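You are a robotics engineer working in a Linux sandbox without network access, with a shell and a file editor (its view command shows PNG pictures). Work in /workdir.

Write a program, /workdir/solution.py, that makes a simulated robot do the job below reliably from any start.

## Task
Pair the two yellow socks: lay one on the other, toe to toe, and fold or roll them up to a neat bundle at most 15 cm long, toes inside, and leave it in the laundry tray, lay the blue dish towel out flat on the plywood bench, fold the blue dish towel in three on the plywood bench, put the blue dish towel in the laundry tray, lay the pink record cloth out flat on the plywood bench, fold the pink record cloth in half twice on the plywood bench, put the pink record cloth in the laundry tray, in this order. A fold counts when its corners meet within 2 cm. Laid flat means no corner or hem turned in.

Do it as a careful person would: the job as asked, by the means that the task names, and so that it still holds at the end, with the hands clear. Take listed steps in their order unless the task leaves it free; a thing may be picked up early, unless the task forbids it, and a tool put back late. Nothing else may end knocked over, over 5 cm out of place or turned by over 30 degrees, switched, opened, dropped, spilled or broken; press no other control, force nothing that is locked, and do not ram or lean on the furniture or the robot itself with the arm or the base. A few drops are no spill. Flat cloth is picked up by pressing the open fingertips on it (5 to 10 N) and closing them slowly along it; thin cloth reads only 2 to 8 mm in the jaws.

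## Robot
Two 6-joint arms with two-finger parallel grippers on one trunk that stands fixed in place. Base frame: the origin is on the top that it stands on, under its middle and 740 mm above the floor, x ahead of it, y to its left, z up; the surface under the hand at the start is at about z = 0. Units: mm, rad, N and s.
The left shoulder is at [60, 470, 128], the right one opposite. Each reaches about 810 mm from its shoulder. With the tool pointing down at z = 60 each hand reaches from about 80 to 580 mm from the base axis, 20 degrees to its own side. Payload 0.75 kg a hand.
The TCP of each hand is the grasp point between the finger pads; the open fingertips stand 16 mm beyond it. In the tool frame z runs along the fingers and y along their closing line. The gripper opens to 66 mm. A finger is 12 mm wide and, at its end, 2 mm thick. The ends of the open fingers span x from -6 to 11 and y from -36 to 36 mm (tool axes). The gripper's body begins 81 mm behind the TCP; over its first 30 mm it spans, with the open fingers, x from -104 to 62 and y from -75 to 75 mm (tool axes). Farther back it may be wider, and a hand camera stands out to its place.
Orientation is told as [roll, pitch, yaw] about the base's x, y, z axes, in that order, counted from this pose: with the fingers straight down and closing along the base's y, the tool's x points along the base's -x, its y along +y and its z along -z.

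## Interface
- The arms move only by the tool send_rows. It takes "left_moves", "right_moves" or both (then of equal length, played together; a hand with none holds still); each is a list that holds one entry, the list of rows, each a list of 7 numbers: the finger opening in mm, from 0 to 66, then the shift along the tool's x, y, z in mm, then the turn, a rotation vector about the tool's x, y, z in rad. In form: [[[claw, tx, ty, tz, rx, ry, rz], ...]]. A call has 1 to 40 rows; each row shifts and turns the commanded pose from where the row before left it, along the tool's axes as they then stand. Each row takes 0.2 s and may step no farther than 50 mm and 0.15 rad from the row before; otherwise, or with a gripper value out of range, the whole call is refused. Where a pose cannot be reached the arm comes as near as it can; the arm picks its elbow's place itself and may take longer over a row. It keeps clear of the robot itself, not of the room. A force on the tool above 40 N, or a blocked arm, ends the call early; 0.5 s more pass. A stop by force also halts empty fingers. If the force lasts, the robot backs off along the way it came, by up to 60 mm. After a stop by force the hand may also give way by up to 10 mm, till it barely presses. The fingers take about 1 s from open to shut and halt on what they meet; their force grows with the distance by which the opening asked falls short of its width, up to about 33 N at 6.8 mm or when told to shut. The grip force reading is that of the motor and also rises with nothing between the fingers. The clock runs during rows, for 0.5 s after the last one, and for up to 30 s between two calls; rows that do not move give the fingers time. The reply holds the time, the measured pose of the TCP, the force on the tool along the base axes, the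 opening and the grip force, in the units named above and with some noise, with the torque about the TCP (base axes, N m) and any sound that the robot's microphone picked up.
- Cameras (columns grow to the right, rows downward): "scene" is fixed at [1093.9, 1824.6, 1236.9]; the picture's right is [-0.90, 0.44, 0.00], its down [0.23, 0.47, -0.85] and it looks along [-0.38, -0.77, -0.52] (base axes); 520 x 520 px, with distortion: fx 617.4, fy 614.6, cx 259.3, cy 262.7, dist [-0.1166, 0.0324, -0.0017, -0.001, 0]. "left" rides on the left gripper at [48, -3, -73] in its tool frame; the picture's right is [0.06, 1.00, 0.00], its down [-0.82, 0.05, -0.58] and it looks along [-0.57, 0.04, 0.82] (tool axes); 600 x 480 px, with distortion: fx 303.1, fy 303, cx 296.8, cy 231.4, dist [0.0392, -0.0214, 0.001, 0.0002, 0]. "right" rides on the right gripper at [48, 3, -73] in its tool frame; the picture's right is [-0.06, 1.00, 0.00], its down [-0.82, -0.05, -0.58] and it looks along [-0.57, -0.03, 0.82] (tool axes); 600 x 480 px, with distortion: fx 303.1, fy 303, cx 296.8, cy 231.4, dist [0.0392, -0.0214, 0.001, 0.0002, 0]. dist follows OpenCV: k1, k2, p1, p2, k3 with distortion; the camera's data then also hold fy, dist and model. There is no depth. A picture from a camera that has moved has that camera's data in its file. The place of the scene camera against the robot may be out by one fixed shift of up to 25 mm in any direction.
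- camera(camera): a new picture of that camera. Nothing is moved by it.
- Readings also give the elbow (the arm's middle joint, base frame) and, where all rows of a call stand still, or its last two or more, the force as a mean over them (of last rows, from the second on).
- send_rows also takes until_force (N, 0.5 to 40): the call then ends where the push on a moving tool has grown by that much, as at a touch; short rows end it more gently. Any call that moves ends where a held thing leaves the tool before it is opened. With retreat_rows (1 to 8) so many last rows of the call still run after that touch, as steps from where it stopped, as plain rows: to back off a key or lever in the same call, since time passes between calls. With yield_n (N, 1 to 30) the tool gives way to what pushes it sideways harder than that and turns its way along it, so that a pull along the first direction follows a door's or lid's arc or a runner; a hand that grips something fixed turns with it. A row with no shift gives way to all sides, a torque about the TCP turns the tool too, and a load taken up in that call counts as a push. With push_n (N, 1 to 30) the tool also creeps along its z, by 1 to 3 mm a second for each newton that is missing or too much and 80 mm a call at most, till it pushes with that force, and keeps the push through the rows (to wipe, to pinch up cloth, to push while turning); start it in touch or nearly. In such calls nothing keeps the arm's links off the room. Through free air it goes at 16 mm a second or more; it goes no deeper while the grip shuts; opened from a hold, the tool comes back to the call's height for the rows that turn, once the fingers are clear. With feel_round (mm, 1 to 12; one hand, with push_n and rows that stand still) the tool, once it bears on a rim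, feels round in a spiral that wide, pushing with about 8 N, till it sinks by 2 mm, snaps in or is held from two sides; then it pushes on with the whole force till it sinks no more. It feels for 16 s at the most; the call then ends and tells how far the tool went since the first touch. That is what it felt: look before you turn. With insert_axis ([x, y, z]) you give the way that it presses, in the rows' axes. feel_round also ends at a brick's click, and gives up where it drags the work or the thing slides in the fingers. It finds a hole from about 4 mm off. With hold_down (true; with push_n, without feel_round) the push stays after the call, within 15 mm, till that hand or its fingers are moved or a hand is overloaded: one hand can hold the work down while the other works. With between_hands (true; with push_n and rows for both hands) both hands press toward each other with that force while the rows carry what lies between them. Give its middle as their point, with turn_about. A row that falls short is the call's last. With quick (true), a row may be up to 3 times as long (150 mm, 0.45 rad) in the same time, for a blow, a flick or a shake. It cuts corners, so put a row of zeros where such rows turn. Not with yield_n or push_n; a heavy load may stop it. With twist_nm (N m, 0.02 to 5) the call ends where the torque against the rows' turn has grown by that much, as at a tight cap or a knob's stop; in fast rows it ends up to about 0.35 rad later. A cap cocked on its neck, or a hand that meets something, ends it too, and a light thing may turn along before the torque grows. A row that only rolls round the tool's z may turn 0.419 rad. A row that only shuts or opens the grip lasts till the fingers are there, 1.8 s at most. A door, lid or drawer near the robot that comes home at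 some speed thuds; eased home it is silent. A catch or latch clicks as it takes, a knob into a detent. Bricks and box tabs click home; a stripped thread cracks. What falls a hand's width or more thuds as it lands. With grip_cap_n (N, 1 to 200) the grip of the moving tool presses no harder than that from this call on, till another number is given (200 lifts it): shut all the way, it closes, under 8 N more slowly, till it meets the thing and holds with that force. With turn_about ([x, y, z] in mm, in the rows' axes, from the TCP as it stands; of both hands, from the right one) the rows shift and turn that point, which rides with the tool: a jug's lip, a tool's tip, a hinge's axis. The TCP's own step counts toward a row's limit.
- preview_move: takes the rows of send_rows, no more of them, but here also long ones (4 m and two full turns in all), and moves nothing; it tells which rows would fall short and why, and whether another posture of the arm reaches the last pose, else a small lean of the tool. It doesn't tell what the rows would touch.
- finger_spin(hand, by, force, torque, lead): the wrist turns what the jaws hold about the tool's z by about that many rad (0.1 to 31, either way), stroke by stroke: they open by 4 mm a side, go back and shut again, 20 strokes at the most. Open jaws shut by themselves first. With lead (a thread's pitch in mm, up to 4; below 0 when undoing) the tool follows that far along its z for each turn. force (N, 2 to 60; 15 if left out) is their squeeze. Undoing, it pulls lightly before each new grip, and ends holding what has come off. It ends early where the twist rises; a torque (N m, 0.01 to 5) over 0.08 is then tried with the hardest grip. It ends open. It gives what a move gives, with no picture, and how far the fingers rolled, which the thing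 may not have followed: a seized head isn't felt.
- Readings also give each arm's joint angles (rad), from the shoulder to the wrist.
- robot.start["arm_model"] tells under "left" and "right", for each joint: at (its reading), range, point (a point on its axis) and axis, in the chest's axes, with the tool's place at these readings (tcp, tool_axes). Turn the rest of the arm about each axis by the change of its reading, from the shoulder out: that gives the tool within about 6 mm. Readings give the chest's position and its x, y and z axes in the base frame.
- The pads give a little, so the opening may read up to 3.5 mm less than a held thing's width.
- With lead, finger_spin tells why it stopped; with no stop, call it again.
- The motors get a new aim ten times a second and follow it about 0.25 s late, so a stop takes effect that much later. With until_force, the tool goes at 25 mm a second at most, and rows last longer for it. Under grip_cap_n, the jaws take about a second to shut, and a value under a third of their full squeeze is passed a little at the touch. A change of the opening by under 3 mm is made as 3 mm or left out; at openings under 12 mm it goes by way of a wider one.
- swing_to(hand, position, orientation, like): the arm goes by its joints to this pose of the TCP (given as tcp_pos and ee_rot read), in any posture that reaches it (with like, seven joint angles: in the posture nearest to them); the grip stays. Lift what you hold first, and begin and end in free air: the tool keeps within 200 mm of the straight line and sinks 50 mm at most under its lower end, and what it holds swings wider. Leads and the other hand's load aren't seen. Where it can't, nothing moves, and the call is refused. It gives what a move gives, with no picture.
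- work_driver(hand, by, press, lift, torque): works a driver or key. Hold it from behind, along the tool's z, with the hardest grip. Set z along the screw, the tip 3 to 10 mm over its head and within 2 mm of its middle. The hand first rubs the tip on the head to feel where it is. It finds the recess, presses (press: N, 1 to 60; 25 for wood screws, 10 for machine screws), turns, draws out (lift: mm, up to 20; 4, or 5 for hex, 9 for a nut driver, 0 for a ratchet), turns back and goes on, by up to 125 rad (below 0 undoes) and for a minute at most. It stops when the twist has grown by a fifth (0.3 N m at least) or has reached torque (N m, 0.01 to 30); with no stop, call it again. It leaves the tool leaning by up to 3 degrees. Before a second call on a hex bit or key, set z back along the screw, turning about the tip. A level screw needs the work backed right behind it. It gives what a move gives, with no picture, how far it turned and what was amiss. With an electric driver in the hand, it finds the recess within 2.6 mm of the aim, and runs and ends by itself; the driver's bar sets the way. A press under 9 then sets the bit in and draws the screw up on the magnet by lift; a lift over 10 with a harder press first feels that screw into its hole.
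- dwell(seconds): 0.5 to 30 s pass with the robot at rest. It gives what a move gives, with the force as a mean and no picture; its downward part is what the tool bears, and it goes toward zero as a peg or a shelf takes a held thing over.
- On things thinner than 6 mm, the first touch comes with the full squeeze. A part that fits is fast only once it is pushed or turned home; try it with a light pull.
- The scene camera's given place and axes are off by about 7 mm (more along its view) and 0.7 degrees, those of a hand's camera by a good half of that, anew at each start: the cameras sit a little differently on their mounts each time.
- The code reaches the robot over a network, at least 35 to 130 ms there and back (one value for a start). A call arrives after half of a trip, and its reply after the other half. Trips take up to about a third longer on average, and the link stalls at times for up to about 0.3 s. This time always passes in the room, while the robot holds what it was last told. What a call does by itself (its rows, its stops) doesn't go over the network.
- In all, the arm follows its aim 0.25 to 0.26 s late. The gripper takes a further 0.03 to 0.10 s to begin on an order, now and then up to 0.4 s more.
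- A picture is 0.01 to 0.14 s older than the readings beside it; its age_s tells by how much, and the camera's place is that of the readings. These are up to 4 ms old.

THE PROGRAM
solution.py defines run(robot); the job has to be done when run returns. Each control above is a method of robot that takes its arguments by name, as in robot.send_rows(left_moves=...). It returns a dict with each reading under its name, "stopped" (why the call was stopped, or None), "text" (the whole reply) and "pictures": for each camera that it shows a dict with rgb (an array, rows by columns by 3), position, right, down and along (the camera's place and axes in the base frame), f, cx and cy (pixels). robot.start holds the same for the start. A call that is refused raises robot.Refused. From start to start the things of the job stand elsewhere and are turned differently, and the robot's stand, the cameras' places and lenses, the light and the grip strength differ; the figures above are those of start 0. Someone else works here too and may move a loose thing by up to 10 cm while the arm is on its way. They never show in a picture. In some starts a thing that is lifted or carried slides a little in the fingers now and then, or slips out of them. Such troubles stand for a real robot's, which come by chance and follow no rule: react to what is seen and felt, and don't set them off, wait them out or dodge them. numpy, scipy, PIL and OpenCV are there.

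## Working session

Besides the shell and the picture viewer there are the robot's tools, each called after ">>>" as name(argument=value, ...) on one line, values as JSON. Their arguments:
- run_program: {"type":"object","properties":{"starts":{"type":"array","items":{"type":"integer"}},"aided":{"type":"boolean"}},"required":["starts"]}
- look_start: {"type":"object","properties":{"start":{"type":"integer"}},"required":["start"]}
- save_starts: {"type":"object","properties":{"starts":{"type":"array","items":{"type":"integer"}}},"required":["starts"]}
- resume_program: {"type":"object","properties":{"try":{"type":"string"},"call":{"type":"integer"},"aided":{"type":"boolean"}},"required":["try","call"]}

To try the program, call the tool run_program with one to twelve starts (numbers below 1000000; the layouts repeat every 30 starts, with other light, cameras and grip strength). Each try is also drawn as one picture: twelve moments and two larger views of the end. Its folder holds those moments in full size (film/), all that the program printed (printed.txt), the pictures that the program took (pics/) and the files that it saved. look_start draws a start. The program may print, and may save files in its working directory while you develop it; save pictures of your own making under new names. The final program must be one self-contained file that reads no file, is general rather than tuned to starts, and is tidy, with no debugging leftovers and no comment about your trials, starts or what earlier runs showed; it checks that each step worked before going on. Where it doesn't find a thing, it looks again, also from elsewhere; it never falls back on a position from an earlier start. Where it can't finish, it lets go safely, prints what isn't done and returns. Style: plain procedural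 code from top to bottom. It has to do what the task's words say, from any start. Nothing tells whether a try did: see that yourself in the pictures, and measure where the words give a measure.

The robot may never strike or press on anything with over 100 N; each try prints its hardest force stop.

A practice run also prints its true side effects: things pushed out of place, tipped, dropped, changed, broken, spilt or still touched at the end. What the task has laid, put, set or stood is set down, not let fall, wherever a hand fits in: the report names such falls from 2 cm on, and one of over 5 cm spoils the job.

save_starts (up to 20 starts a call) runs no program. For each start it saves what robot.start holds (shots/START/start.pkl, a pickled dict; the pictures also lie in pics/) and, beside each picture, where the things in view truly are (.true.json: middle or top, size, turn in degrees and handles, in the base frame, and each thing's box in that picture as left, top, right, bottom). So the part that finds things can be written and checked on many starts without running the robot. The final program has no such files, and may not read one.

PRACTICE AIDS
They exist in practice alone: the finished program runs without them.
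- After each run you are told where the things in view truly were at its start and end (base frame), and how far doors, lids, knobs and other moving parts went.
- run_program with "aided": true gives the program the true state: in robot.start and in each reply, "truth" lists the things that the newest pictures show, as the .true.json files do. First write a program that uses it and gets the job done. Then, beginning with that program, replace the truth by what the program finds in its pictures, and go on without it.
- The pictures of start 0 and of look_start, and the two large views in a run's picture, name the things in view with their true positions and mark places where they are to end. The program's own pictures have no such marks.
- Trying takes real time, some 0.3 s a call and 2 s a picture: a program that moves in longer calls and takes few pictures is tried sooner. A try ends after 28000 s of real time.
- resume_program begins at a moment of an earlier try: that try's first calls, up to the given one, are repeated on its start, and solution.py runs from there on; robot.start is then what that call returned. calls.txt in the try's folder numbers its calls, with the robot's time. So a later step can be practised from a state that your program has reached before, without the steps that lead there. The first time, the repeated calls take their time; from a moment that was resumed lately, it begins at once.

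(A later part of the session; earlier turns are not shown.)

```bash
cd /workdir/dev; cat f_sock.py g_run.py; cat x6.py x_common.py build.py z_dev.py
```

```text
# ---------------------------------------------------------------- the socks

SOCK_DEPTH, PAIR_DEPTH, SOCK_HEIGHT = 40.0, 46.0, 5.0
NEAR_LANE, FAR_LANE = 175.0, 390.0


def find_socks(pics):
    """The socks, told apart even where they just touch; one patch only where they overlap."""
    found = find('yellow', pics, SOCK_HEIGHT, 2)
    if sum(s['area'] for s in found) < 30000 and len(found) == 1:
        found = find('yellow', survey(), SOCK_HEIGHT, 2)
    whole = found[0]
    room = ndimage.distance_transform_edt(whole['mask']) * CELL
    for waist in range(6, 34, 3) if len(found) == 1 and whole['area'] > 33000 else ():
        labels, count = ndimage.label(room > waist)
        cores = 1 + np.argsort(-np.bincount(labels.ravel())[1:])[:2]
        if count > 1 and (labels == cores[1]).sum() > 30:
            first, second = (ndimage.distance_transform_edt(labels != k) for k in cores)
            return [{**whole, **shape_of(whole['mask'] & part, whole['known'])} for part in (first <= second, first > second)]
    return found


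def ends_of(shape):
    """By hand, the end of a long thing on its side and the way from there into the thing; None for a heap."""
    line, body = shape['line'], GRID[shape['mask']]
    tips = [shape['centre']]
    for turn in range(3):
        tips.append(line[np.linalg.norm(line - tips[-1], axis=1).argmax()])
    if norm(tips[-1] - tips[-2]) < 260:
        return None
    ends = []
    for tip in sorted(tips[-2:], key=lambda p: -p[1]):
        near = body[np.linalg.norm(body - tip, axis=1) < 140]
        inward = unit(near.mean(0) - tip)
        for turn in range(3):
            along = near @ inward - (near @ inward).min()
            first, second = (near[np.abs(along - depth) < 18].mean(0) for depth in (36, 80))
            inward = unit(second - first)
        ends.append((first - (first @ inward - (near @ inward).min()) * inward, inward))
    return dict(zip(HANDS, ends))


def deep_in(end, depth):
    return end[0] + depth * end[1], end[1]


def bend_of(shape):
    """The middle of a flat sock at its heel, and the way in which the heel juts out."""
    ends = ends_of(shape)
    normal = across(unit(ends['left'][0] - ends['right'][0]))
    off = (shape['line'] - ends['left'][0]) @ normal
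    heel = np.abs(off).argmax()
    bulge = normal * np.sign(off[heel])
    return shape['line'][off * np.sign(off[heel]) > abs(off[heel]) - 6].mean(0) - 40 * bulge, bulge


def lies_across(sock):
    """Whether a sock lies stretched out from left to right."""
    ends = ends_of(sock)
    return bool(ends) and ends['left'][0][1] - ends['right'][0][1] > 265 and 18000 < sock['area'] < 34000


def is_flat(sock, slack=0.0):
    """Whether a sock lies stretched out from left to right, with no twist in it."""
    if not lies_across(sock) or sock['area'] < 23500 - 500 * slack:
        return False
    room = ndimage.distance_transform_edt(sock['mask']) * CELL
    labels = ndimage.label(room > 25 - slack)[0]
    cores = [set(labels[np.linalg.norm(GRID - deep_in(end, 55)[0], axis=-1) < 25]) - {0} for end in ends_of(sock).values()]
    return bool(cores[0] & cores[1])


def ribbing(pic, end):
    """How clearly a picture shows lengthwise ribs, about 8 mm apart, near the end of a sock."""
    steps = np.arange(-32, 32) * 0.8
    along, over = np.meshgrid(*[np.fft.fftfreq(64, 0.8)] * 2, indexing='ij')
    ribs = (np.abs(np.hypot(along, over) - 0.125) < 0.03) & (np.abs(along) < 0.7 * np.abs(over))
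    peaks = []
    for depth in (18, 32):
        flat = end[0] + (depth + steps[:, None, None]) * end[1] + steps[None, :, None] * across(end[1])
        u, v = project(pic, np.dstack([flat, np.full((64, 64), SOCK_HEIGHT)]))
        rgb = cv2.remap(pic['rgb'].astype(np.float32), u, v, cv2.INTER_LINEAR) + 2
        grey = np.log(rgb[..., :2].sum(-1))
        inside = ndimage.binary_erosion(likeness(cv2.GaussianBlur(rgb, (0, 0), 2), pic['hand'], 'yellow') > 0, iterations=3)
        fine = np.clip(grey - cv2.GaussianBlur(grey, (0, 0), 3), -0.05, 0.05) * inside
        peaks.append(np.abs(np.fft.fft2(fine * np.outer(np.hanning(64), np.hanning(64))))[ribs].max())
    return max(peaks)


def toe_hand(sock):
    """The hand on whose side the toe lies: the other end shows the ribs of the cuff."""
    ends = ends_of(sock)
    views = stances({h: deep_in(end, 25) for h, end in ends.items()}, dict.fromkeys(HANDS, 0.0))
    ribs = {pic['hand']: ribbing(pic, ends[pic['hand']]) for pic in look({h: backed(p, 150) for h, p in views.items()})}
    t = min(D['truth']['yellow sock'], key=lambda t: norm(xy(t['centre']) - sock['centre']))  #DEV
    log('RES ribs', {h: round(float(v), 1) for h, v in ribs.items()}, 'true toe', min(HANDS, key=lambda h: norm(ends[h][0] - xy(t['own_corners'][0]))))  #DEV
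    return min(ribs, key=ribs.get)


def cuff_of(sock):
    """The end of a sock that shows the ribs of the cuff, however it lies; None if none does."""
    if ends_of(sock):
        return ends_of(sock)[other(toe_hand(sock))]
    pic, line = look_at(sock['centre'])[0], sock['line']
    ends = np.array([(line[i], across(unit(line[(i + 8) % len(line)] - line[i - 8]))) for i in range(0, len(line), 5)])
    ribs = ndimage.uniform_filter1d([ribbing(pic, end) for end in ends], 5, mode='wrap')
    at, inward = ndimage.uniform_filter1d(ends, 5, axis=0, mode='wrap')[ribs.argmax()]
    log('RES cuff', at, inward, ribs.max().round(1), np.median(ribs).round(1))  #DEV
    return (at, unit(inward)) if ribs.max() > 8.5 else None


def move_sock(sock, goals, bulge, z):
    """Lifts a sock by both ends and lays them on the goals, turning it over if its heel should jut the other way."""
    ends = ends_of(sock)
    over = np.pi * np.sign(bulge[0]) * (bend_of(sock)[1] @ bulge < 0)
    turns = {h: wrap(angle_of(goals[h][1]) - angle_of(ends[h][1])) - SIDE[h] * over for h in HANDS}
    grips = {h: off_rim(deep_in(ends[h], SOCK_DEPTH), 58) for h in HANDS}
    if None in grips.values():
        trail_sock(sock, FAR_LANE, 'left')
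        return False
    if not take(sock, grips, turns, 58, top=15):
        return False
    depths = {h: norm(grips[h][0] - ends[h][0]) for h in HANDS}
    places = {h: moved_to(h, deep_in(goals[h], depths[h])[0], z, turns[h]) for h in HANDS}

    def stage(off, height):
        return {h: raised(shifted(p, off * bulge), z + height) for h, p in places.items()}
    legs = [{**stage(off, height), 'speed': 150} for off, height in ((85, 100), (50, 55), (8, 16))]
    if not set_down(hoist(stage(100, 140)) + [{'rows': 2}] + legs, places, 34):
        return False
    stroke({h: deep_in(goals[h], depths[h] + 15) for h in HANDS}, z)
    return True


def trail_sock(sock, lane, side, shun=None):
    """Draws a sock out along a lane toward a hand's side: by its cuff, or by a tip away from the places to shun."""
    cuff = cuff_of(sock) if shun is None else None
    grip = cuff and off_rim(deep_in(cuff, SOCK_DEPTH))
    if not grip or min(effort(h, grip) for h in HANDS) == np.inf:
        grip = best_tip(sock, HANDS, shun or ())[1]
    hand = 'left' if effort('left', grip) < 2 else handier(grip)
    goal = vec(lane, SIDE[side] * (min(215, tray_edge() - 40) if hand == side else 145))
    trail(sock, hand, grip, goal, vec(0, 385 * SIDE[side]), 315)
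    return goal


def gap_between(a, b):
    """How far each cell of the second patch lies from the first."""
    return ndimage.distance_transform_edt(~a['mask'])[b['mask']] * CELL


def stack_socks(pics):
    """Lays one sock flat in the middle of the bench and the other on it, toe to toe; returns the pair and its toe side."""
    toe, last, slack = None, vec(0, 0), 0.0
    for attempt in range(24):
        socks = sorted(find_socks(pics), key=lambda s: (is_flat(s, slack) and s['centre'][0] > NEAR_LANE + 60, s['centre'][0]))
        base, second = socks[-1], socks[0]
        shun = [last] if attempt % 4 == 3 else None
        note(f"socks {[(int(s['area']), is_flat(s, slack), s['centre'].round(0).tolist()) for s in socks]} toe {toe}", 'sock')  #DEV
        if len(socks) == 1:
            lane = FAR_LANE if base['line'][:, 0].min() < NEAR_LANE + 30 else NEAR_LANE
            toe, last = None, trail_sock(base, lane, 'left', [last])
        elif not is_flat(base, slack):
            toe, last, slack = None, trail_sock(base, FAR_LANE, 'left', shun), slack + 2
        else:
            toe = toe or toe_hand(base)
            ends, (bend, bulge) = ends_of(base), bend_of(base)
            middle = (ends['left'][0] + ends['right'][0]) / 2
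            turn = wrap(np.pi / 2 - angle_of(ends['left'][0] - ends['right'][0]))
            goal = vec(FAR_LANE - 40 * np.sign(bulge[0]), min(40 * SIDE[toe], tray_edge() - 225))
            if norm(goal - middle) + 100 * abs(turn) > (60 if gap_between(base, second).min() > 30 else 25):
                goals = {h: (goal + turned(at - middle, turn), turned(inward, turn)) for h, (at, inward) in ends.items()}
                toe = toe if move_sock(base, goals, turned(bulge, turn), 8) else None
            elif not lies_across(second) or toe_hand(second) != toe:
                last = trail_sock(second, NEAR_LANE, other(toe), shun)
            elif move_sock(second, ends, bulge, 12):
                pair = find('yellow', overview(), 8.0)[0]
                note(f"paired {pair['area']} {base['area']} {(gap_between(base, pair) > 22).sum() * 4}", 'sock')  #DEV
                if lies_on(pair, base):
                    return pair, toe
                toe = None
        pics = overview(60)
    raise GiveUp('the socks do not lie on each other')


def lies_on(pair, base):
    """Whether two socks together cover little more than the lower one did."""
    return ends_of(pair) is not None and (gap_between(base, pair) > 22).sum() * CELL ** 2 < 600


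def fold_socks(pair, toe):
    """Folds the feet onto the legs and the cuffs over the feet; returns the bundle, or what came of it."""
    for attempt in range(4):
        ends = ends_of(pair)
        if not ends:
            break
        grip, cuff = deep_in(ends[toe], PAIR_DEPTH), ends[other(toe)][0]
        leg = unit(cuff - bend_of(pair)[0])
        turn = wrap(angle_of(leg) - angle_of(grip[1]))
        if take(pair, {toe: grip}, {toe: turn}, 64, 15, 4.0):
            flip({toe: moved_to(toe, cuff - (PAIR_DEPTH + 40) * leg, 20, turn)}, 40)
        pair = find('yellow', overview(), 14.0)[0]
        note(f"foot folded {size_of(pair)}", 'sock')  #DEV
    for attempt in range(4):
        width, length = size_of(pair)
        if not (width < 125 and 175 < length < 255):
            break
        grip, behind = end_grip(pair, -leg, PAIR_DEPTH)
        hand = other(toe)
        if take(pair, {hand: grip}, {hand: 0.0}, 64, 25, 4.0):
            goal = grip[0] + (behind - PAIR_DEPTH + 18) * grip[1]
            if flip({hand: moved_to(hand, goal, 28)}, 40):
                stroke({hand: (goal - 18 * grip[1], -grip[1])}, 30)
        pair = find('yellow', overview(), 22.0)[0]
        note(f"bundle {size_of(pair)}", 'sock')  #DEV
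    return pair


def is_bundle(shape):
    width, length = size_of(shape)
    return length < 150 and width < 125


def pair_socks(pics):
    """Makes a bundle of the socks and puts it in the tray; begins anew where a step comes out badly."""
    for attempt in range(TUNE['tries']):
        pair, toe = stack_socks(pics)
        bundle = fold_socks(pair, toe)
        if is_bundle(bundle):
            inward = vec(0, -SIDE[toe])
            if TUNE['spine']: inward = -inward  #DEV
            bundle = put_in_tray(bundle, inward, 85, 88, 15.0)
            note(f"in tray {size_of(bundle)} {beyond_rim(bundle['line'], S['tray']).max():.0f}", 'sock')  #DEV
            if is_bundle(bundle) and lies_in_tray(bundle):
                return
        pics = survey()
    raise GiveUp('the socks do not stay in a bundle')


# ---------------------------------------------------------------- the job

def run(robot):
    to_do = ['the socks, paired, in the tray', 'the dish towel, folded, in the tray', 'the record cloth, folded, in the tray']
    begin(robot)
    try:
        pics = survey()
        calibrate(pics)
        learn_bench(pics)
        find_tray(pics)
        heap = find(TOWEL['colour'], pics, 12.0)[0]['centre']
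        park(RECORD_CLOTH, pics)
        pair_socks(overview(60))
        to_do.pop(0)
        for cloth, place in ((TOWEL, heap), (RECORD_CLOTH, PARKING)):
            fold_away(cloth, look_at(place))
            to_do.pop(0)
    except (GiveUp, robot.Refused) as reason:
        print('Stopped: %s. Not done: %s.' % (reason, '; '.join(to_do)))
        put_down(HANDS)
    move({h: raised(S['aim'][h], 260) for h in HANDS}, {h: rest(h) for h in HANDS})
def main(robot):
    s, pics = setup(robot); D['cap'] = 400
    socks, towel, pink = (1, 5, 12, 7), (2, 6, 14, 17), (11, 20, 23, 24)
    group = next(g for g in (socks, towel, pink, (s,)) if s in g); k = group.index(s)
    TUNE.update(spine=k % 2 * (k > 1), depth=(32, 42)[k % 2], ridge=(40, 52)[k // 2]); log('RES', s, TUNE)
    order = 'spb' if s in socks else 'bp' if s in towel else 'pb'
    if order[0] != 'p': park(RECORD_CLOTH, pics)
    if order[0] != 's': clear_socks()
    D['peek'] = 0
    for k in order:
        try:
            if k == 's': pair_socks(overview(60))
            else: fold_away(TOWEL if k == 'b' else RECORD_CLOTH, look_at(xy(truth('blue' if k == 'b' else 'pink')['centre'])))
            log('RES done', k, S['last']['time_s'])
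        except GiveUp as e:
            log('RES gaveup', k, e); put_down(HANDS); overview()
            for t in list(D['truth']['yellow sock']) if k == 's' else [truth('blue' if k == 'b' else 'pink')]:
                if beyond_rim(xy(t['centre']), S['tray']) > 0: dump('left', xy(t['centre']), in_tray(85, 90))

import traceback
TUNE = dict(spine=0, depth=36, inset=20, ridge=44, tries=1)
RNG = np.random.default_rng(int(time.time() * 1000) % 100000)
def probe(tag, grips, top):
    if top or not grips or not D['truth']: return
    snap(list(grips)[0]); allc = np.array([c for n, v in D['truth'].items() if 'cloth' in n or 'towel' in n for t in v for c in t['own_corners']])
    out = []
    for h, (at, inward) in grips.items():
        d = allc[:, :2] - at; near = np.argsort(np.linalg.norm(d + 50 * inward, axis=1))[:2]
        out.append(h[0] + ' ' + ' '.join(f"({-d[k] @ inward:.0f},{d[k] @ across(inward):.0f},{allc[k, 2]:.0f})" for k in near if norm(d[k] + 50 * inward) < 70))
    log('RES probe', tag, *out)
def run(robot):
    try: main(robot)
    except Exception: log(traceback.format_exc()); log('RES crashed', traceback.format_exc().split('\n')[-2]); print('crashed, see log')
    log('RES end wall', time.strftime('%H:%M:%S'))
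def setup(robot):
    begin(robot); keep_truth(robot.start)
    pics = survey(); calibrate(pics); learn_bench(pics); keep('survey', pics); find_tray(pics)
    return int(np.argmin([norm(vec(*c) - xy(truth('laundry')['centre'])) for c in REF])), pics
def corners(name): return np.array(truth(name)['own_corners'])
def xy(t): return vec(*t[:2])
def state(h): return f"{S['last'][h+'_opening']}/{S['last'][h+'_gripper_force']}"
def note(tag, name):
    log('RES', tag, 'view', len(D['pics']), 't', S['last']['time_s'], *[f"{np.array(t['own_corners']).astype(int).tolist()} open {t['lies_open']} top {t['top_z']} size {t.get('size')}" for n, v in D['truth'].items() if name in n for t in v])
def judge(tag, shape):
    box = box_of(shape, vec(1, 0)); c = box.reshape(4, 2)
    off = [(xy(p) - min(c, key=lambda q: norm(q - xy(p)))).round(0).astype(int).tolist() for p in corners(shape['colour'])]
    note(f"{tag} sides {np.array(sides_of(box)).round(0).tolist()} off {off}", shape['colour'])
def dump(h, p, goal, z=50):
    T = stance(h, p, bearing(h, p)); travel({h: raised(T, 110)}); sweep_up({h: T}, {h: vec(0, 0)}, 60, 40, 0, 7)
    carry({h: pose(p, 260, S['aim'][h][3]), 'speed': 400}, {h: pose(goal, 300, 0), 'speed': 400}, {h: pose(goal, z, 0), 'speed': 300}); let_go([h], 60)
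def clear_socks():
    for t in list(D['truth']['yellow sock']):
        p = (xy(t['neck']) + xy(t['own_corners'][1])) / 2 if t['lies_open'] > 0.9 else xy(t['centre']); dump('left', p, in_tray(85, 90))
def restore(robot):
    import base64
    key = min(STATE, key=lambda k: norm(STATE[k][1] - vec(*robot.start['left_tcp_pos'], *robot.start['right_tcp_pos'])) + abs(STATE[k][2] - robot.start['time_s']))
    old, D['truth'], D['n0'], pics = pickle.loads(base64.b64decode(STATE[key][0])); log('RES restored', key, 'wall', time.strftime('%H:%M:%S'))
    for p in pics: p['rgb'] = cv2.imdecode(p['rgb'], 1)
    S.clear(); S.update(old); S.update(robot=robot, last=robot.start)
    f = np.full((480, 600), 255, np.uint8)
    for o in FINGER_OUTLINES: cv2.fillPoly(f, [np.array(o)], 0)
    S['free'] = dict(left=f, right=f); return key, pics
def peek(tag, hands=HANDS):
    for h in hands:
        D['k'] = D.get('k', 0) + 1
        im = np.ascontiguousarray(snap(h)['rgb'][60:330, 130:460, ::-1])
        cv2.putText(im, f"{tag} {h[0]} {state(h)} z{where(h)[2]:.0f}", (3, 14), 0, 0.5, (0, 0, 255), 1); cv2.imwrite(f"p{D['k']:03d}.png", im)
import sys,pickle,numpy as np,glob,os,json,base64,re,cv2
parts=[a for a in sys.argv[1:] if '=' not in a]
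if len(parts)==1: parts='a_arm b_cam d_see c_hand e_cloth f_sock z_dev x_common'.split()+parts
opt=dict(a.split('=',1) for a in sys.argv[1:] if '=' in a)
src=''.join(open(f'/workdir/dev/{p}.py').read() for p in parts)
src+='\nREF='+open('/workdir/dev/ref.json').read()+'\n'
if 'state' in opt:
    st={}
    for key in opt['state'].split(','):
        run,v=key.split(':'); f=sorted(glob.glob(f'/workdir/runs/{run}/v*.pkl'))[int(v)-1 if int(v)>0 else int(v)]
        d=pickle.load(open(f,'rb')); n=d['n']+d.get('n0',0)
        t=[float(l.split()[1]) for l in open(f'/workdir/runs/{run}/calls.txt') if l.split()[0]==str(n)]
        st[key]=(base64.b64encode(pickle.dumps((d['S'],d['truth'],n,[]))),np.r_[d['S']['sent']['left'][0],d['S']['sent']['right'][0]].round().tolist(),t[0]); print(key,'resume at call',n,t)
    src+='STATE='+repr(st)+'\n'
if 'tune' in opt: src+='TUNE.update('+opt['tune']+')\n'
open('/workdir/solution.py','w').write(src)

import time, pickle
np.set_printoptions(precision=2, suppress=True, linewidth=200)
D = dict(n=0, t=time.time(), f=open('log.txt', 'w'), pics=[], truth={})
def log(*a):
    print(*a, file=D['f'], flush=True)
KNOWN=('time_s','left_','right_','chest','left joints','right joints')
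def trace_move(hands, sent, n):
    r = S['last']; D['n'] += 1
    log(f"[{D['n']}] rows={n} t={r['time_s']} real={time.time()-D['t']:.0f} {r['stopped'] or ''}", *[l for l in r['text'].split('\n') if not l.startswith(KNOWN)],
        *[f"| {h[0]} {where(h)[:3].round(0)} {where(h)[3:]} lag{(read_pose(h)[0]-sent[h][0]).round(0)} Fz={r[h+'_contact_force'][2]} op={r[h+'_opening']}/{r[h+'_gripper_force']}" for h in hands])
    keep_truth(r)
    if r['time_s'] > D.get('cap', 1e9): raise SystemError('time cap')
def keep_truth(r):
    for t in r.get('truth') or []:
        D['truth'].setdefault(t['name'], [])
    seen = {}
    for t in r.get('truth') or []: seen.setdefault(t['name'], []).append(t)
    D['truth'].update(seen)
def trace_snap(hand, r):
    D['n'] += 1; keep_truth(r); log(f"[{D['n']}] cam {hand}")
def truth(name, k=0):
    return [v for n, v in D['truth'].items() if name in n][0][k]
def tlog(name):
    for n, v in D['truth'].items():
        if name in n:
            for t in v: log('    TRUE', n, 'c', t['centre'], 'own', t['own_corners'], 'open', t['lies_open'], 'top', t['top_z'])
def keep(tag, pics):
    D['pics'].append(1)
    with open(f"v{len(D['pics']):03d}_{tag}.pkl", 'wb') as f:
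        pickle.dump(dict(pics=[dict({k: v for k, v in p.items() if isinstance(k, str)}, rgb=cv2.imencode('.png', p['rgb'])[1]) for p in pics], truth=dict(D['truth']), n=D['n'], n0=D.get('n0', 0),
                     S={k: v for k, v in S.items() if k not in ('robot', 'last', 'free')}), f)
```

```bash
cd /workdir/dev; sed -n '/folding a cloth and putting/,$p' old4/e_cloth.py; cat fl.py; ls ../runs | sed 's/_.*//' | uniq -c | tail -12
```

```text
# ---------------------------------------------------------------- folding a cloth and putting it away

def end_holds(shape, box, end, depth):
    """By hand, a grip at one end of a box: both hands at the corners of a wide end, else the left in its middle."""
    box = box if end == 0 else box[::-1]
    if sides_of(box)[1].mean() > 200:
        return dict(zip(HANDS, sorted(hem_grips(shape, box), key=lambda grip: -grip[0][1])))
    inward = unit((box[1] - box[0]).sum(0))
    return {'left': (box[0].mean(0) + depth * inward, inward)}


def fold(shape, way, share):
    """Folds one end of a cloth along `way`, so that its corners land at that share of its length; returns it anew.

    Each hand first sights the other end itself, so that the errors of its arm drop out.
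    """
    depth, opening, tilt = (DEPTH, 52, 0.0) if way[0] else (PILE_DEPTH, OPEN, 0.035)
    for attempt in range(4):
        box = box_of(shape, way)
        grips, ends = (end_holds(shape, box, end, depth) for end in (0, 1))
        sides = (box[1] - box[0])[np.argsort(-box[0, :, 1])]
        spans = dict(zip(HANDS, sides)) if len(grips) == 2 else {'left': sides.mean(0)}
        there = sight(boxed(shape, box), stances(ends, dict.fromkeys(ends, 0.0)), ends)
        here = there and take(boxed(shape, box), grips, dict.fromkeys(grips, 0.0), opening, 0, tilt)
        note(f"fold {way} {box.reshape(4, 2).round(0).tolist()} here {here} there {there}", shape['colour'])  #DEV
        if here:
            places = {h: raised(shifted(S['aim'][h], share * (spans[h] + there[h] - here[h]) - 2 * depth * grips[h][1]), 10)
                      for h in grips}
            if flip({h: leaning_back(h, p, grips[h][1]) for h, p in places.items()}):
                stroke({h: (p[:2] - PIN * grips[h][1], -grips[h][1]) for h, p in places.items()}, 0, 2)
            return find(shape['colour'], overview(shape['centre'][1]), 5.0)[0]
        shape = find(shape['colour'], overview(shape['centre'][1]), shape['height'])[0]
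    return shape


def has_size(shape, size):
    """Whether a folded cloth has the size and the square outline that it has when its corners meet."""
    miss = size_of(shape) - np.sort(size)
    judge(f"size {size_of(shape)} fill {shape['area'] / size_of(shape).prod():.2f}", shape)  #DEV
    return -24 < miss.min() and miss.max() < 28 and shape['area'] > 0.8 * size_of(shape).prod()


def fold_away(cloth, pics):
    """Lays a cloth out flat, folds it and puts it in the tray; begins anew where a step comes out badly."""
    shape = find(cloth['colour'], pics, 8.0)[0]
    for attempt in range(4):
        shape, held = flatten(cloth, shape)
        if cloth is TOWEL: k = RNG.choice([1, -1]); held *= k; log('RES order', k)  #DEV
        for sense, share, size in cloth['folds']:
            shape = fold(shape, vec(held * sense, 0) if sense else vec(0, -1), share)
            if not has_size(shape, size):
                break
        else:
            shape = put_in_tray(shape, vec(0, -1), *cloth['place'])
            if has_size(shape, size) and lies_in_tray(shape):
                return
    raise GiveUp('the %s does not stay folded' % cloth['name'])


def park(cloth, pics):
    """Moves a heap to the far right, out of the way of the other things."""
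    for attempt in range(4):
        shape = find(cloth['colour'], pics, 12.0)[0]
        if shape['line'][:, 1].max() < -285:
            break
        grip = min(middle_grips(shape), key=lambda g: effort('right', g) + abs(g[1][0]))
        if take(shape, {'right': grip}, {'right': 0.0}, 60, top=50):
            place = moved_to('right', PARKING, 30)
            set_down(hoist({'right': raised(place, 230)}) + [{'right': raised(place, 50)}], {'right': place}, 60)
        pics = look_at(PARKING) + look_at(shape['centre'])
"""fold results: fl.py RUN"""
import re,glob,sys,numpy as np,ast
for d in sorted(glob.glob('/workdir/runs/%s_start*'%sys.argv[1]),key=lambda d:int(d.split('start')[1])):
    L=[l for l in open(d+'/log.txt') if l.startswith('RES')]; print('==',d.split('_')[-1],next((l[4:].strip() for l in L if "'tries'" in l),''))
    for i,l in enumerate(L):
        w=l.split()
        if w[1] in ('fold','size','laid','hang','scooped','in','bundle'):
            m=re.search(r'view (\d+) t (\S+) (\[\[.*?\]\]) open (\S+) top (\S+)',l)
            if not m: print('  ',l[:100]); continue
            c=np.array(ast.literal_eval(m.group(3))); p=re.findall(r'-> (\S+)',' '.join(L[i-1:i]))
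            sp=max(np.linalg.norm((a-b)[:2]) for a in c for b in c)
            head=l[4:].split(' view')[0]; head=re.sub(r'array|\.0|\s+(?=\s)','',head)
            if w[1]=='fold': head='fold '+head.split('here')[1]
            if w[1]=='size': head=head.split(' sides')[0]
            print('  ',head[:70],' '.join(p),'v'+m.group(1),str(c.tolist()).replace(' ',''),'top',m.group(5),('spread %.0f'%sp if sp<100 else ''))
      1 015
      1 016
     12 017
      1 018
      1 019
      1 020
      1 021
     12 022
     12 023
      1 024
      1 025
     12 026
```

```bash
cd /workdir/dev; python3 fl.py 023 | cut -c1-210 | head -90
```

```text
== start30 
   bundle [ 97.35 119.11]  v41 [[407,-56,14],[345,-81,1],[398,-43,48],[433,-45,44]] top 59.0 spread 95
   in tray [125.28 320.56] 26  v51 [[597,252,16],[511,368,5],[578,573,6],[617,539,15]] top 40.0 
== start33 
   bundle [109.87 117.67]  v70 [[377,2,15],[311,37,1],[341,76,20],[391,75,5]] top 43.0 spread 89
   in tray [115.79 161.27] 253  v77 [[446,110,24],[342,109,4],[477,99,2],[451,94,2]] top 41.0 
== start34 
   fold  {'left': ([2., 0.]), 'right': ([2., 2.])} t 1.8/16.7 2.5/21.9 v30 [[530,142,30],[534,-109,33],[156,-130,1],[161,140,11]] top 48.0 
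   size [270. 281.96] fill 0.98  v32 [[307,150,3],[295,-116,13],[157,-130,1],[165,138,11]] top 15.0 
   fold  {'left': ([0., 0.]), 'right': ([-4., 2.])} t 2.5/22.6 2.5/19.3 v34 [[307,151,3],[295,-116,14],[201,-132,25],[198,126,41]] top 42.0 
   size [1378 2819] fill 0.99  v36 [[300,151,3],[300,-114,21],[417,-130,11],[416,143,15]] top 25.0 
   size [147.94 295.18] fill 0.79  v42 [[292,522,8],[256,320,22],[383,317,12],[365,577,5]] top 47.0 
   fold  {'left': ([0., 2.]), 'right': ([-2., 0.])} t 2.2/9.2 v65 [[195,114,31],[211,-130,40],[576,-140,6],[566,134,1]] top 40.0 
   size [2741 279.54] fill 0.98  v68 [[420,129,7],[435,-130,3],[567,-141,6],[557,133,1]] top 15.0 
   fold  {'left': ([4., 0.]), 'right': ([2., 0.])} t 2.5/18.5 2.2/17.8 v70 [[422,130,7],[442,-130,3],[526,-130,27],[519,125,18]] top 27.0 
== start38 
   fold  {'left': ([-4., -2.]), 'right': ([-2., -2.])} t 1.6/8.7 2.2/29.0 v57 [[579,-115,13],[576,153,30],[205,158,1],[218,-106,1]] top 35.0 
   size [2724 279.76] fill 0.93  v60 [[312,-105,12],[358,157,5],[211,180,1],[206,-86,1]] top 19.0 
   fold  {'left': ([0., 0.]), 'right': ([-2., -2.])} t 2.2/32.5 1.6/31.4 v62 [[312,-105,12],[358,157,4],[244,178,24],[237,-89,25]] top 40.0 
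   size [138.11 281.45] fill 0.99  v64 [[301,-101,12],[352,158,3],[468,143,14],[404,-121,25]] top 25.0 
   size [190.85 323.88] fill 0.73  v71 [[285,345,60],[481,509,9],[491,563,5],[405,322,42]] top 60.0 
== start39 
   bundle [ 969 223.73]  v30 [[381,40,29],[300,-76,2],[370,133,2],[431,107,4]] top 34.0 
   bundle [ 97.59 111.57]  v33 [[364,-15,19],[297,-69,1],[310,-65,38],[358,-85,39]] top 44.0 spread 86
   in tray [111.45 126.5 ] -18  v39 [[544,508,24],[489,513,50],[481,605,11],[546,619,14]] top 60.0 
   fold  {'left': ([0., 2.]), 'right': ([-2., 4.])} t 0.9/24.6 2.2/24.1 v76 [[221,-134,32],[207,121,22],[570,173,1],[581,-90,1]] top 41.0 
   size [274.23 278.7 ] fill 0.98  v79 [[439,-106,3],[425,142,14],[559,173,1],[571,-91,1]] top 22.0 
   fold  {'left': ([4., 2.]), 'right': ([4., 0.])} t 2.5/18.1 1.6/18.3 v81 [[445,-106,3],[430,143,15],[533,164,27],[544,-73,31]] top 45.0 
   size [137.97 279.41] fill 0.98  v83 [[445,-105,5],[406,142,21],[290,147,13],[318,-112,12]] top 23.0 
   size [139.27 282.12] fill 0.98  v89 [[489,339,10],[390,566,27],[278,550,16],[369,303,17]] top 29.0 
== start40 
   fold  {'left': ([ 0., -2.]), 'right': ([0., 0.])} t 2.4/14.1 2.7/15.9 v48 [[606,136,4],[583,-125,14],[211,-96,41],[235,152,46]] top 46.0 
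   size [273.93 278.4 ] fill 0.99  v51 [[602,128,5],[566,-132,14],[434,-117,7],[464,132,5]] top 18.0 
   fold  {'left': ([12., -8.]), 'right': ([ 2., -2.])} t 1.6/18.9 2.7/8.3 v53 [[577,124,45],[536,-129,28],[435,-119,7],[469,130,5]] top 45.0 
   size [1347 281.67] fill 0.98  v55 [[310,155,9],[310,-111,4],[433,-113,9],[436,138,5]] top 20.0 
   size [175.38 342.39] fill 0.73  v61 [[332,565,5],[347,304,19],[480,296,27],[344,500,7]] top 59.0 
== start42 
   bundle [106.61 117.52]  v35 [[347,-51,23],[273,-46,1],[250,-44,33],[300,-76,41]] top 45.0 spread 97
   in tray [105.23 294.52] -10  v42 [[578,271,18],[562,436,5],[537,552,41],[515,494,28]] top 46.0 
== start46 
   fold  {'left': ([2., 2.]), 'right': ([ 0., -4.])} t 2.0/21.8 2.0/10.9 v32 [[435,-69,1],[212,-64,24],[201,189,37],[426,195,2]] top 39.0 
   size [133.47 261.12] fill 0.99  v34 [[436,-71,1],[416,-53,21],[420,190,1],[417,196,1]] top 21.0 
   fold  {'left': ([2., 2.])} t 3.2/21.8 v36 [[436,-70,1],[417,-52,22],[405,174,44],[399,182,10]] top 48.0 
   size [132.34 136.25] fill 0.96  v38 [[440,-68,1],[433,-55,9],[434,-60,21],[447,-43,8]] top 25.0 spread 26
   size [138.95 143.96] fill 0.94  v44 [[608,265,5],[604,288,20],[607,285,22],[620,296,17]] top 35.0 spread 33
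== start48 
   fold  {'left': ([-4., 2.]), 'right': ([-6., -4.])} t 2.5/18.8 1.8/9.1 v31 [[175,-123,1],[195,137,11],[563,114,32],[540,-145,35]] top 38.0 
   size [275.44 276.58] fill 0.96  v34 [[176,-125,1],[199,142,12],[343,139,12],[317,-126,8]] top 16.0 
   fold  {'left': ([4., 2.]), 'right': ([ 0., -2.])} t 2.3/24.8 2.8/3.1 v36 [[210,-123,35],[234,140,25],[343,138,12],[315,-127,8]] top 41.0 
   size [137.27 273.68] fill 0.98  v38 [[424,-148,15],[457,124,15],[343,139,11],[304,-122,5]] top 21.0 
   size [138.52 286.83] fill 0.98  v44 [[497,276,22],[455,540,24],[346,527,5],[374,260,10]] top 28.0 
   fold  {'left': ([0., 2.]), 'right': ([ 0., -2.])} t 1.6/15.6 2.1/13.7 v61 [[397,206,4],[406,-55,1],[194,-59,28],[201,172,30]] top 46.0 
   size [141.55 261.71] fill 0.95  v63 [[392,205,2],[387,-59,1],[405,-65,1],[417,182,17]] top 17.0 
   fold  {'left': ([0., 0.])} t 3.7/26.0 v65 [[381,170,23],[388,-67,1],[406,-73,1],[414,169,31]] top 42.0 
   size [140.6 148.92] fill 0.93  v67 [[381,-48,9],[387,-63,1],[405,-76,1],[403,-45,3]] top 24.0 spread 37
   size [150.2 1519] fill 0.97  v73 [[641,326,13],[635,275,5],[664,278,9],[661,315,6]] top 27.0 spread 53
== start52 
   fold  {'left': ([2., 0.]), 'right': ([-2., 0.])} t 2.1/15.2 1.8/24.2 v43 [[415,196,6],[195,187,28],[197,-68,22],[417,-68,4]] top 43.0 
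   size [1335 271.94] fill 0.96  v46 [[410,196,4],[410,192,15],[401,-69,16],[409,-71,3]] top 16.0 
   fold  {'left': ([-2., 0.])} t 3.5/24.7 v48 [[403,169,17],[398,152,57],[402,-73,16],[410,-75,3]] top 57.0 
   size [140.56 140.59] fill 0.97  v51 [[414,-52,20],[420,-58,2],[403,-72,14],[409,-72,3]] top 21.0 spread 23
   size [140.12 143.3 ] fill 0.93  v57 [[561,301,22],[557,286,6],[541,278,22],[550,267,10]] top 27.0 spread 36
== start55 
   fold  {'left': ([ 0., -4.]), 'right': ([4., 0.])} t 1.6/16.0 1.4/29.4 v34 [[414,-67,31],[191,-63,1],[188,195,9],[409,184,34]] top 34.0 
   size [145.24 274.65] fill 0.95  v37 [[219,-68,2],[190,-63,1],[179,194,9],[201,188,3]] top 26.0 
   fold  {'left': ([ 4., -2.])} t 4.4/7.2 v39 [[221,-64,1],[191,-58,1],[200,188,31],[222,175,38]] top 43.0 
   size [136.92 151.73] fill 0.97  v42 [[219,-62,1],[187,-55,1],[206,-61,3],[231,-62,4]] top 21.0 spread 45
   size [131.91 155.1 ] fill 0.97  v48 [[460,311,5],[429,314,5],[430,343,6],[476,322,11]] top 34.0 spread 51
== start57 
   fold  {'left': ([-2., 0.]), 'right': ([0., 0.])} t 2.0/22.1 1.7/21.1 v33 [[233,-107,7],[440,-42,37],[406,192,22],[189,150,1]] top 37.0 
   size [131.54 2743] fill 0.99  v36 [[225,-108,6],[230,-104,5],[192,148,11],[190,154,1]] top 15.0 
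   fold  {'left': ([0., 2.])} t 6.7/9.2 v38 [[223,-102,6],[229,-98,5],[203,125,48],[209,145,17]] top 49.0 
   size [136.52 136.88] fill 0.98  v41 [[219,-94,4],[225,-92,4],[231,-91,5],[227,-82,20]] top 31.0 spread 14
   size [132.99 1427] fill 0.94  v47 [[463,315,7],[475,317,9],[475,328,8],[474,342,22]] top 37.0 spread 29
```

```bash
cd /workdir/dev; python3 fl.py 026 | cut -c1-200; python3 seq.py 026 | cut -c1-400
```

```text
== start61 1 {'spine': 0, 'depth': 32, 'inset': 20, 'ridge': 40, 'tries': 1}
   bundle [106. 108.]  v32 [[375,-2,17],[300,-17,1],[343,-43,34],[404,-53,19]] top 53.0 
   scooped 8.0/16.6 v35 [[371,16,14],[297,2,6],[330,-6,44],[381,-28,31]] top 53.0 spread 89
   in tray [ 94. 115.43] -2  v38 [[583,559,20],[508,547,5],[552,511,24],[611,512,6]] top 70.0 
   fold  {'left': ([0., 0.]), 'right': ([0., 0.])} 2.1/27.3 2.1/26.1 v68 [[401,173,1],[216,156,4],[219,-105,2],[421,-82,18]] top 43.0 
== start62 2 {'spine': 0, 'depth': 32, 'inset': 20, 'ridge': 40, 'tries': 1}
== start65 5 {'spine': 0, 'depth': 42, 'inset': 20, 'ridge': 40, 'tries': 1}
   bundle [ 86.66 123.31]  v28 [[383,-3,19],[446,15,1],[416,11,40],[358,22,39]] top 46.0 spread 88
   scooped 9.5/30.7 v31 [[374,-15,24],[429,-4,24],[403,-5,49],[356,11,53]] top 58.0 spread 75
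   in tray [85.23 97.91] -41  v34 [[522,515,24],[577,542,5],[556,537,43],[494,542,40]] top 48.0 spread 83
== start66 6 {'spine': 0, 'depth': 42, 'inset': 20, 'ridge': 40, 'tries': 1}
   fold  {'left': ([-2., 2.]), 'right': ([-2., 0.])} 2.2/33.1 2.2/32.7 v34 [[569,137,1],[593,-132,1],[255,-165,3],[231,100,14]] top 46.0 
   laid  v34 [[585,131,1],[594,-135,1],[454,-138,7],[450,124,15]] top 18.0 
   size [142. 278.] fill 0.99  v38 [[578,130,1],[585,-138,1],[447,-140,8],[444,124,15]] top 15.0 
   scooped 2.2/32.7 v41 [[576,110,1],[585,-138,1],[447,-141,8],[459,114,27]] top 37.0 
   size [216.81 292.81] fill 0.77  v45 [[520,407,5],[379,204,1],[265,284,46],[345,504,5]] top 58.0 
== start67 7 {'spine': 1, 'depth': 42, 'inset': 20, 'ridge': 52, 'tries': 1}
   bundle [ 97.82 125.41]  v33 [[377,2,22],[297,41,2],[333,46,35],[397,58,34]] top 45.0 
   scooped 13.4/33.4 v36 [[369,18,44],[297,48,3],[335,53,43],[383,71,34]] top 77.0 spread 89
   in tray [107.25 108.24] -6  v39 [[594,526,26],[517,585,5],[560,572,38],[624,572,34]] top 45.0 
   fold  {'left': ([2., 2.]), 'right': ([0., 0.])} 2.1/13.0 1.9/32.6 v57 [[253,-124,1],[470,-112,6],[458,138,12],[249,137,1]] top 39.0 
   hang  v57 [[197,-132,40],[231,-125,32],[235,128,43],[199,128,46]] top 168.0 
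   laid  v57 [[306,-135,3],[309,-132,1],[309,127,1],[305,126,5]] top 16.0 
   size [134. 264.] fill 0.97  v59 [[305,-133,3],[307,-130,1],[305,126,1],[300,125,3]] top 16.0 
   fold  {'left': ([2., 2.])} 3.1/15.7 v60 [[303,-72,2],[304,-71,1],[295,132,1],[292,130,5]] top 43.0 
   hang  v60 [[299,-109,53],[302,-100,50],[301,-97,45],[317,-85,42]] top 174.0 spread 30
   size [132.86 133.15] fill 0.97  v62 [[286,3,5],[290,2,3],[287,2,1],[308,5,1]] top 30.0 spread 22
   scooped 2.7/27.1 v65 [[277,-12,6],[281,-14,4],[278,-14,1],[301,-12,1]] top 39.0 spread 24
   size [137.95 138.4 ] fill 0.95  v68 [[528,290,10],[529,290,8],[526,287,7],[537,286,5]] top 29.0 spread 11
== start71 11 {'spine': 0, 'depth': 32, 'inset': 20, 'ridge': 40, 'tries': 1}
   fold  {'left': ([2., 0.]), 'right': ([ 2., -2.])} 1.8/30.2 1.8/30.0 v19 [[521,119,8],[516,-139,1],[317,-138,1],[320,122,2]] top 48.0 
   hang  v19 [[246,125,42],[258,-126,43],[225,-133,45],[229,124,45]] top 166.0 
   laid  v19 [[308,129,1],[310,-131,1],[309,-134,1],[308,127,3]] top 8.0 
   size [132.11 262.4 ] fill 0.99  v21 [[302,126,1],[307,-130,1],[306,-132,1],[302,125,3]] top 7.0 
   fold  {'left': ([ 2., -4.])} 1.8/29.6 v22 [[312,143,1],[309,-117,1],[288,-86,1],[321,135,3]] top 33.0 
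   hang  v22 [[445,-53,1],[333,-121,1],[325,-78,35],[350,-69,33]] top 161.0 
   size [151.83 1796] fill 0.82  v24 [[453,-11,1],[413,-77,1],[313,-6,3],[349,-3,1]] top 39.0 
== start72 12 {'spine': 0, 'depth': 32, 'inset': 20, 'ridge': 52, 'tries': 1}
   bundle [119.21 211.59]  v37 [[390,43,40],[280,-41,2],[395,144,7],[446,104,5]] top 47.0 
   bundle [119.57 125.41]  v40 [[379,-6,18],[281,-44,1],[351,-33,53],[415,-28,47]] top 55.0 
   scooped 8.3/17.0 v48 [[380,2,25],[295,-27,13],[350,-14,34],[404,-14,65]] top 71.0 
   in tray [115.11 1333] -8  v52 [[598,520,24],[504,471,5],[573,502,41],[633,511,59]] top 66.0 
   fold  {'left': ([2., 2.]), 'right': ([2., 0.])} 1.9/27.1 v73 [[428,168,5],[239,135,12],[293,-117,4],[445,-86,14]] top 42.0 
   hang  v73 [[241,162,69],[201,115,53],[187,-129,96],[236,-77,8]] top 173.0 
   laid  v73 [[328,165,1],[304,108,14],[359,-142,1],[273,-77,1]] top 36.0 
   size [1727 292.61] fill 0.74  v75 [[321,162,1],[298,105,15],[352,-143,5],[273,-78,1]] top 36.0 
   size [1727 292.61] fill 0.74  v75 [[321,162,1],[298,105,15],[352,-143,5],[273,-78,1]] top 36.0 
== start74 14 {'spine': 0, 'depth': 32, 'inset': 20, 'ridge': 52, 'tries': 1}
   fold  {'left': ([-6., 0.]), 'right': ([ 0., -2.])} 2.2/14.0 2.9/4.1 v35 [[229,157,1],[219,-115,8],[567,-125,1],[567,148,12]] top 37.0 
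   laid  v35 [[441,164,8],[434,-106,12],[575,-123,1],[573,147,10]] top 22.0 
   size [141.28 297.13] fill 0.96  v38 [[438,162,6],[428,-104,11],[569,-128,1],[569,146,10]] top 23.0 
   scooped 2.4/33.1 v41 [[466,139,19],[429,-113,11],[570,-131,1],[564,139,10]] top 48.0 
   size [1894 331.58] fill 0.72  v44 [[338,529,5],[310,310,37],[399,227,12],[406,346,5]] top 51.0 
== start77 17 {'spine': 1, 'depth': 42, 'inset': 20, 'ridge': 52, 'tries': 1}
== start80 20 {'spine': 0, 'depth': 42, 'inset': 20, 'ridge': 40, 'tries': 1}
   fold  {'left': ([0., 0.]), 'right': ([2., 0.])} 1.9/26.5 1.9/10.3 v17 [[444,165,1],[465,-94,1],[252,-120,7],[238,143,1]] top 32.0 
   hang  v17 [[246,154,66],[237,-104,24],[232,-140,53],[231,120,50]] top 172.0 
   laid  v17 [[337,154,1],[301,-105,11],[325,-147,6],[295,115,1]] top 23.0 
   size [140. 299.26] fill 0.87  v19 [[332,153,2],[298,-102,12],[329,-149,6],[291,110,1]] top 16.0 
   size [140. 299.26] fill 0.87  v19 [[332,153,2],[298,-102,12],[329,-149,6],[291,110,1]] top 16.0 
== start83 23 {'spine': 0, 'depth': 32, 'inset': 20, 'ridge': 52, 'tries': 1}
   fold  {'left': ([0., 0.]), 'right': ([ 0., -2.])} 2.4/4.5 1.9/32.0 v32 [[430,156,7],[247,127,9],[277,-131,1],[476,-97,1]] top 47.0 
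   hang  v32 [[247,133,41],[220,125,46],[224,-132,54],[232,-127,40]] top 167.0 
   laid  v32 [[309,138,1],[307,128,15],[304,-130,1],[300,-125,2]] top 15.0 
   size [133.73 260.34] fill 0.97  v34 [[304,136,1],[303,126,16],[301,-128,1],[297,-124,2]] top 16.0 
   fold  {'left': ([2., 0.])} 2.0/31.7 v35 [[327,160,1],[328,150,13],[325,-74,2],[322,-81,1]] top 55.0 
   hang  v35 [[362,-91,20],[365,-69,38],[348,-82,48],[377,-105,19]] top 184.0 spread 38
   size [129.63 159.75] fill 0.83  v37 [[357,-23,8],[345,16,1],[324,-8,1],[364,-33,10]] top 33.0 spread 53
   scooped 1.5/32.3 v40 [[361,-31,8],[348,10,1],[323,-9,1],[366,-39,10]] top 45.0 spread 52
   size [139.99 162.63] fill 0.90  v43 [[506,297,21],[493,310,5],[482,314,5],[512,296,38]] top 38.0 spread 35
== start84 24 {'spine': 1, 'depth': 42, 'inset': 20, 'ridge': 52, 'tries': 1}
   fold  {'left': ([0., 0.]), 'right': ([ 4., -2.])} 2.2/9.5 2.2/8.3 v32 [[239,161,1],[452,152,1],[440,-105,15],[259,-83,1]] top 42.0 
   hang  v32 [[207,134,47],[206,124,43],[236,-129,40],[218,-108,54]] top 170.0 
   laid  v32 [[305,130,6],[306,128,5],[301,-136,1],[315,-114,3]] top 12.0 
   size [133.92 2788] fill 0.99  v34 [[302,129,6],[303,127,4],[295,-131,1],[310,-110,3]] top 12.0 
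   fold  {'left': ([2., 0.])} 2.0/5.8 v35 [[296,145,6],[297,146,5],[310,-113,1],[311,-56,2]] top 37.0 
   hang  v35 [[302,-96,37],[405,-31,7],[327,-131,1],[324,-113,58]] top 169.0 
   size [152.7 220.51] fill 0.75  v37 [[293,-11,1],[417,19,1],[370,-95,1],[307,5,2]] top 47.0 
start61 socks(v13) socks(v17) <trail> socks(v22) PAIRED FOOT BUNDLE IN DONE 189.9 0.20(v44) <trail> 0.53(v47) <toward 228> 0.47(v51) s191>320 <away 300> 0.47(v54) s193>290 <away 270> 0.52(v58) <trail> 0.54(v62) FORCE s170>221 <toward 201> 0.98(v65) {255,265,241,267 29.8} 1.01(v67) {253,264,255,263 12.2} FOLD 

start62 0.21(v12) <trail> 0.41(v15) FORCE s340>398 <toward 378> FORCE 0.78(v19) <away 366> 0.79(v23) <toward 370> 0.77(v28) <toward 378> 0.60(v32) <trail> 0.40(v35) <away 358> 0.55(v39) TRAVEL 0.55(v43) TRAVEL 0.55(v47) TRAVEL 0.55(v51) <trail> 0.45(v54) s401>442 <away 422> 0.61(v57) <away 374> 0.98(v61) {270,268,408,399 13.9} 

start65 socks(v9) socks(v13) <trail> socks(v18) PAIRED FOOT BUNDLE IN DONE 182.6 0.23(v36) <trail> 0.44(v39) <toward 228> 0.48(v43) MISS s177>320 <away 300> 0.50(v46) <trail> 0.60(v50) <away 232> 0.66(v54) <toward 231> 0.70(v57) FORCE s190>201 <away 190> 0.81(v61) FORCE s197>215 <toward 197> 

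start66 0.22(v12) <trail> 0.45(v15) s414>448 <away 428> 0.61(v18) FORCE s195>224 <away 204> 0.64(v23) MISS <away 358> 1.00(v27) {267,269,406,418 14.8} <away 240> 0.98(v32) {394,408,273,266 10.9} FOLD size[142._278.]_fill_0.99 size[216.81_292.81]_fill_0.77 GAVEUP 0.27(v52) <trail> 0.36(v55) <trail> 0.34(v58) <trail> 0.37(v61) <trail> 

start67 socks(v13) socks(v18) <trail> socks(v23) PAIRED FOOT BUNDLE IN DONE 197.0 0.26(v45) <trail> 0.52(v49) <away 236> 0.70(v52) <away 225> 1.00(v56) {252,256,258,262 7.7} FOLD size[134._264.]_fill_0.97 FOLD size[132.86_133.15]_fill_0.97 size[137.95_138.4_]_fill_0.95 DONE 350.0 0.21(v71) <trail> 0.43(v74) FORCE s158>228 <away 208> 

start71 0.28(v7) <trail> 0.45(v11) FORCE s200>231 <toward 211> 0.61(v14) FORCE s158>166 <away 158> 0.98(v18) {256,257,260,248 8.3} FOLD size[132.11_262.4_]_fill_0.99 FOLD size[151.83_179.06]_fill_0.82 GAVEUP 0.20(v28) <trail> 0.42(v32) s427>461 <away 441> 0.60(v35) FORCE s208>237 <away 217> 0.67(v40) FORCE s194>206 <toward 194> 0.69(v43) FORCE s315>332 <away 315> 0.96(v47) {260,272,416,390 22.7} <

start72 socks(v13) socks(v17) <trail> socks(v22) <trail> socks(v27) PAIRED FOOT DOUBTED BUNDLE BUNDLE DOUBTED IN DONE 234.2 0.19(v58) <trail> 0.45(v61) <toward 234> 0.49(v65) <away 230> 0.52(v68) <away 227> 1.02(v72) {260,254,268,260 9.8} MISS FOLD size[172.07_292.61]_fill_0.74 size[172.07_292.61]_fill_0.74 GAVEUP 

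start74 0.21(v9) <trail> 0.45(v13) s343>442 <away 422> 0.85(v16) <toward 390> 0.87(v21) {461,350,127,804 672.9} <trail> 0.51(v24) FORCE s343>391 <away 371> 1.02(v28) {268,275,422,402 16.4} <away 243> 1.05(v33) {410,410,283,279 9.8} FOLD size[141.28_297.13]_fill_0.96 size[189.04_331.58]_fill_0.72 GAVEUP 0.19(v47) <trail> 0.29(v50) <trail> 0.55(v53) <away 215> 

start77 0.23(v9) <trail> 0.34(v13) <trail> 0.42(v17) s429>463 <away 443> 0.59(v20) FORCE s203>233 <away 213> 0.70(v25) FORCE s195>222 <toward 202> 0.85(v28) {400,344,244,278 52.5} FORCE s217>220 <away 217> 0.66(v33) FORCE s334>352 <away 334> 0.82(v36) <trail> 0.33(v39) <trail> 0.53(v42) <away 369> 0.99(v46) {270,268,412,400 20.4} <away 241> 0.98(v51) {397,398,278,268 24.5} 

start80 0.28(v3) <trail> 0.39(v6) s294>328 <away 308> 0.54(v9) <away 224> 0.81(v13) <away 229> 0.99(v16) {261,247,260,264 10.1} FOLD size[140.___299.26]_fill_0.87 size[140.___299.26]_fill_0.87 GAVEUP 0.22(v23) <trail> 0.40(v26) s426>460 <away 440> 0.62(v29) MISS FORCE s174>226 <away 206> FORCE 0.74(v34) <away 363> 0.98(v38) {277,269,408,389 15.1} <away 240> 0.86(v42) {393,336,280,260 57.7} <toward

start83 0.25(v3) <trail> 0.33(v6) <trail> 0.33(v9) <trail> 0.33(v12) <trail> 0.46(v15) FORCE s195>222 <away 202> 0.62(v19) FORCE s186>223 <toward 203> 0.83(v22) <toward 225> 0.99(v25) {254,265,253,257 16.8} 0.99(v27) {249,264,253,257 15.9} <away 225> 0.96(v31) {249,253,261,250 9.0} FOLD size[133.73_260.34]_fill_0.97 FOLD size[129.63_159.75]_fill_0.83 FORCE size[139.99_162.63]_fill_0.90 GAVEUP 0.20

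start84 0.30(v3) <trail> 0.57(v7) s289>323 <away 303> 0.60(v10) <away 218> 1.02(v14) {253,254,270,265 22.9} 1.04(v17) {263,256,268,268 21.7} <toward 234> 0.87(v21) {259,239,232,227 27.6} 0.90(v24) {268,238,254,221 30.4} <away 220> 1.04(v28) {258,259,274,267 20.4} 1.06(v31) {262,265,269,271 15.7} FOLD size[133.92_278.08]_fill_0.99 FOLD size[152.7__220.51]_fill_0.75 GAVEUP 0.23(v40) <trail> 0.40(v43
```

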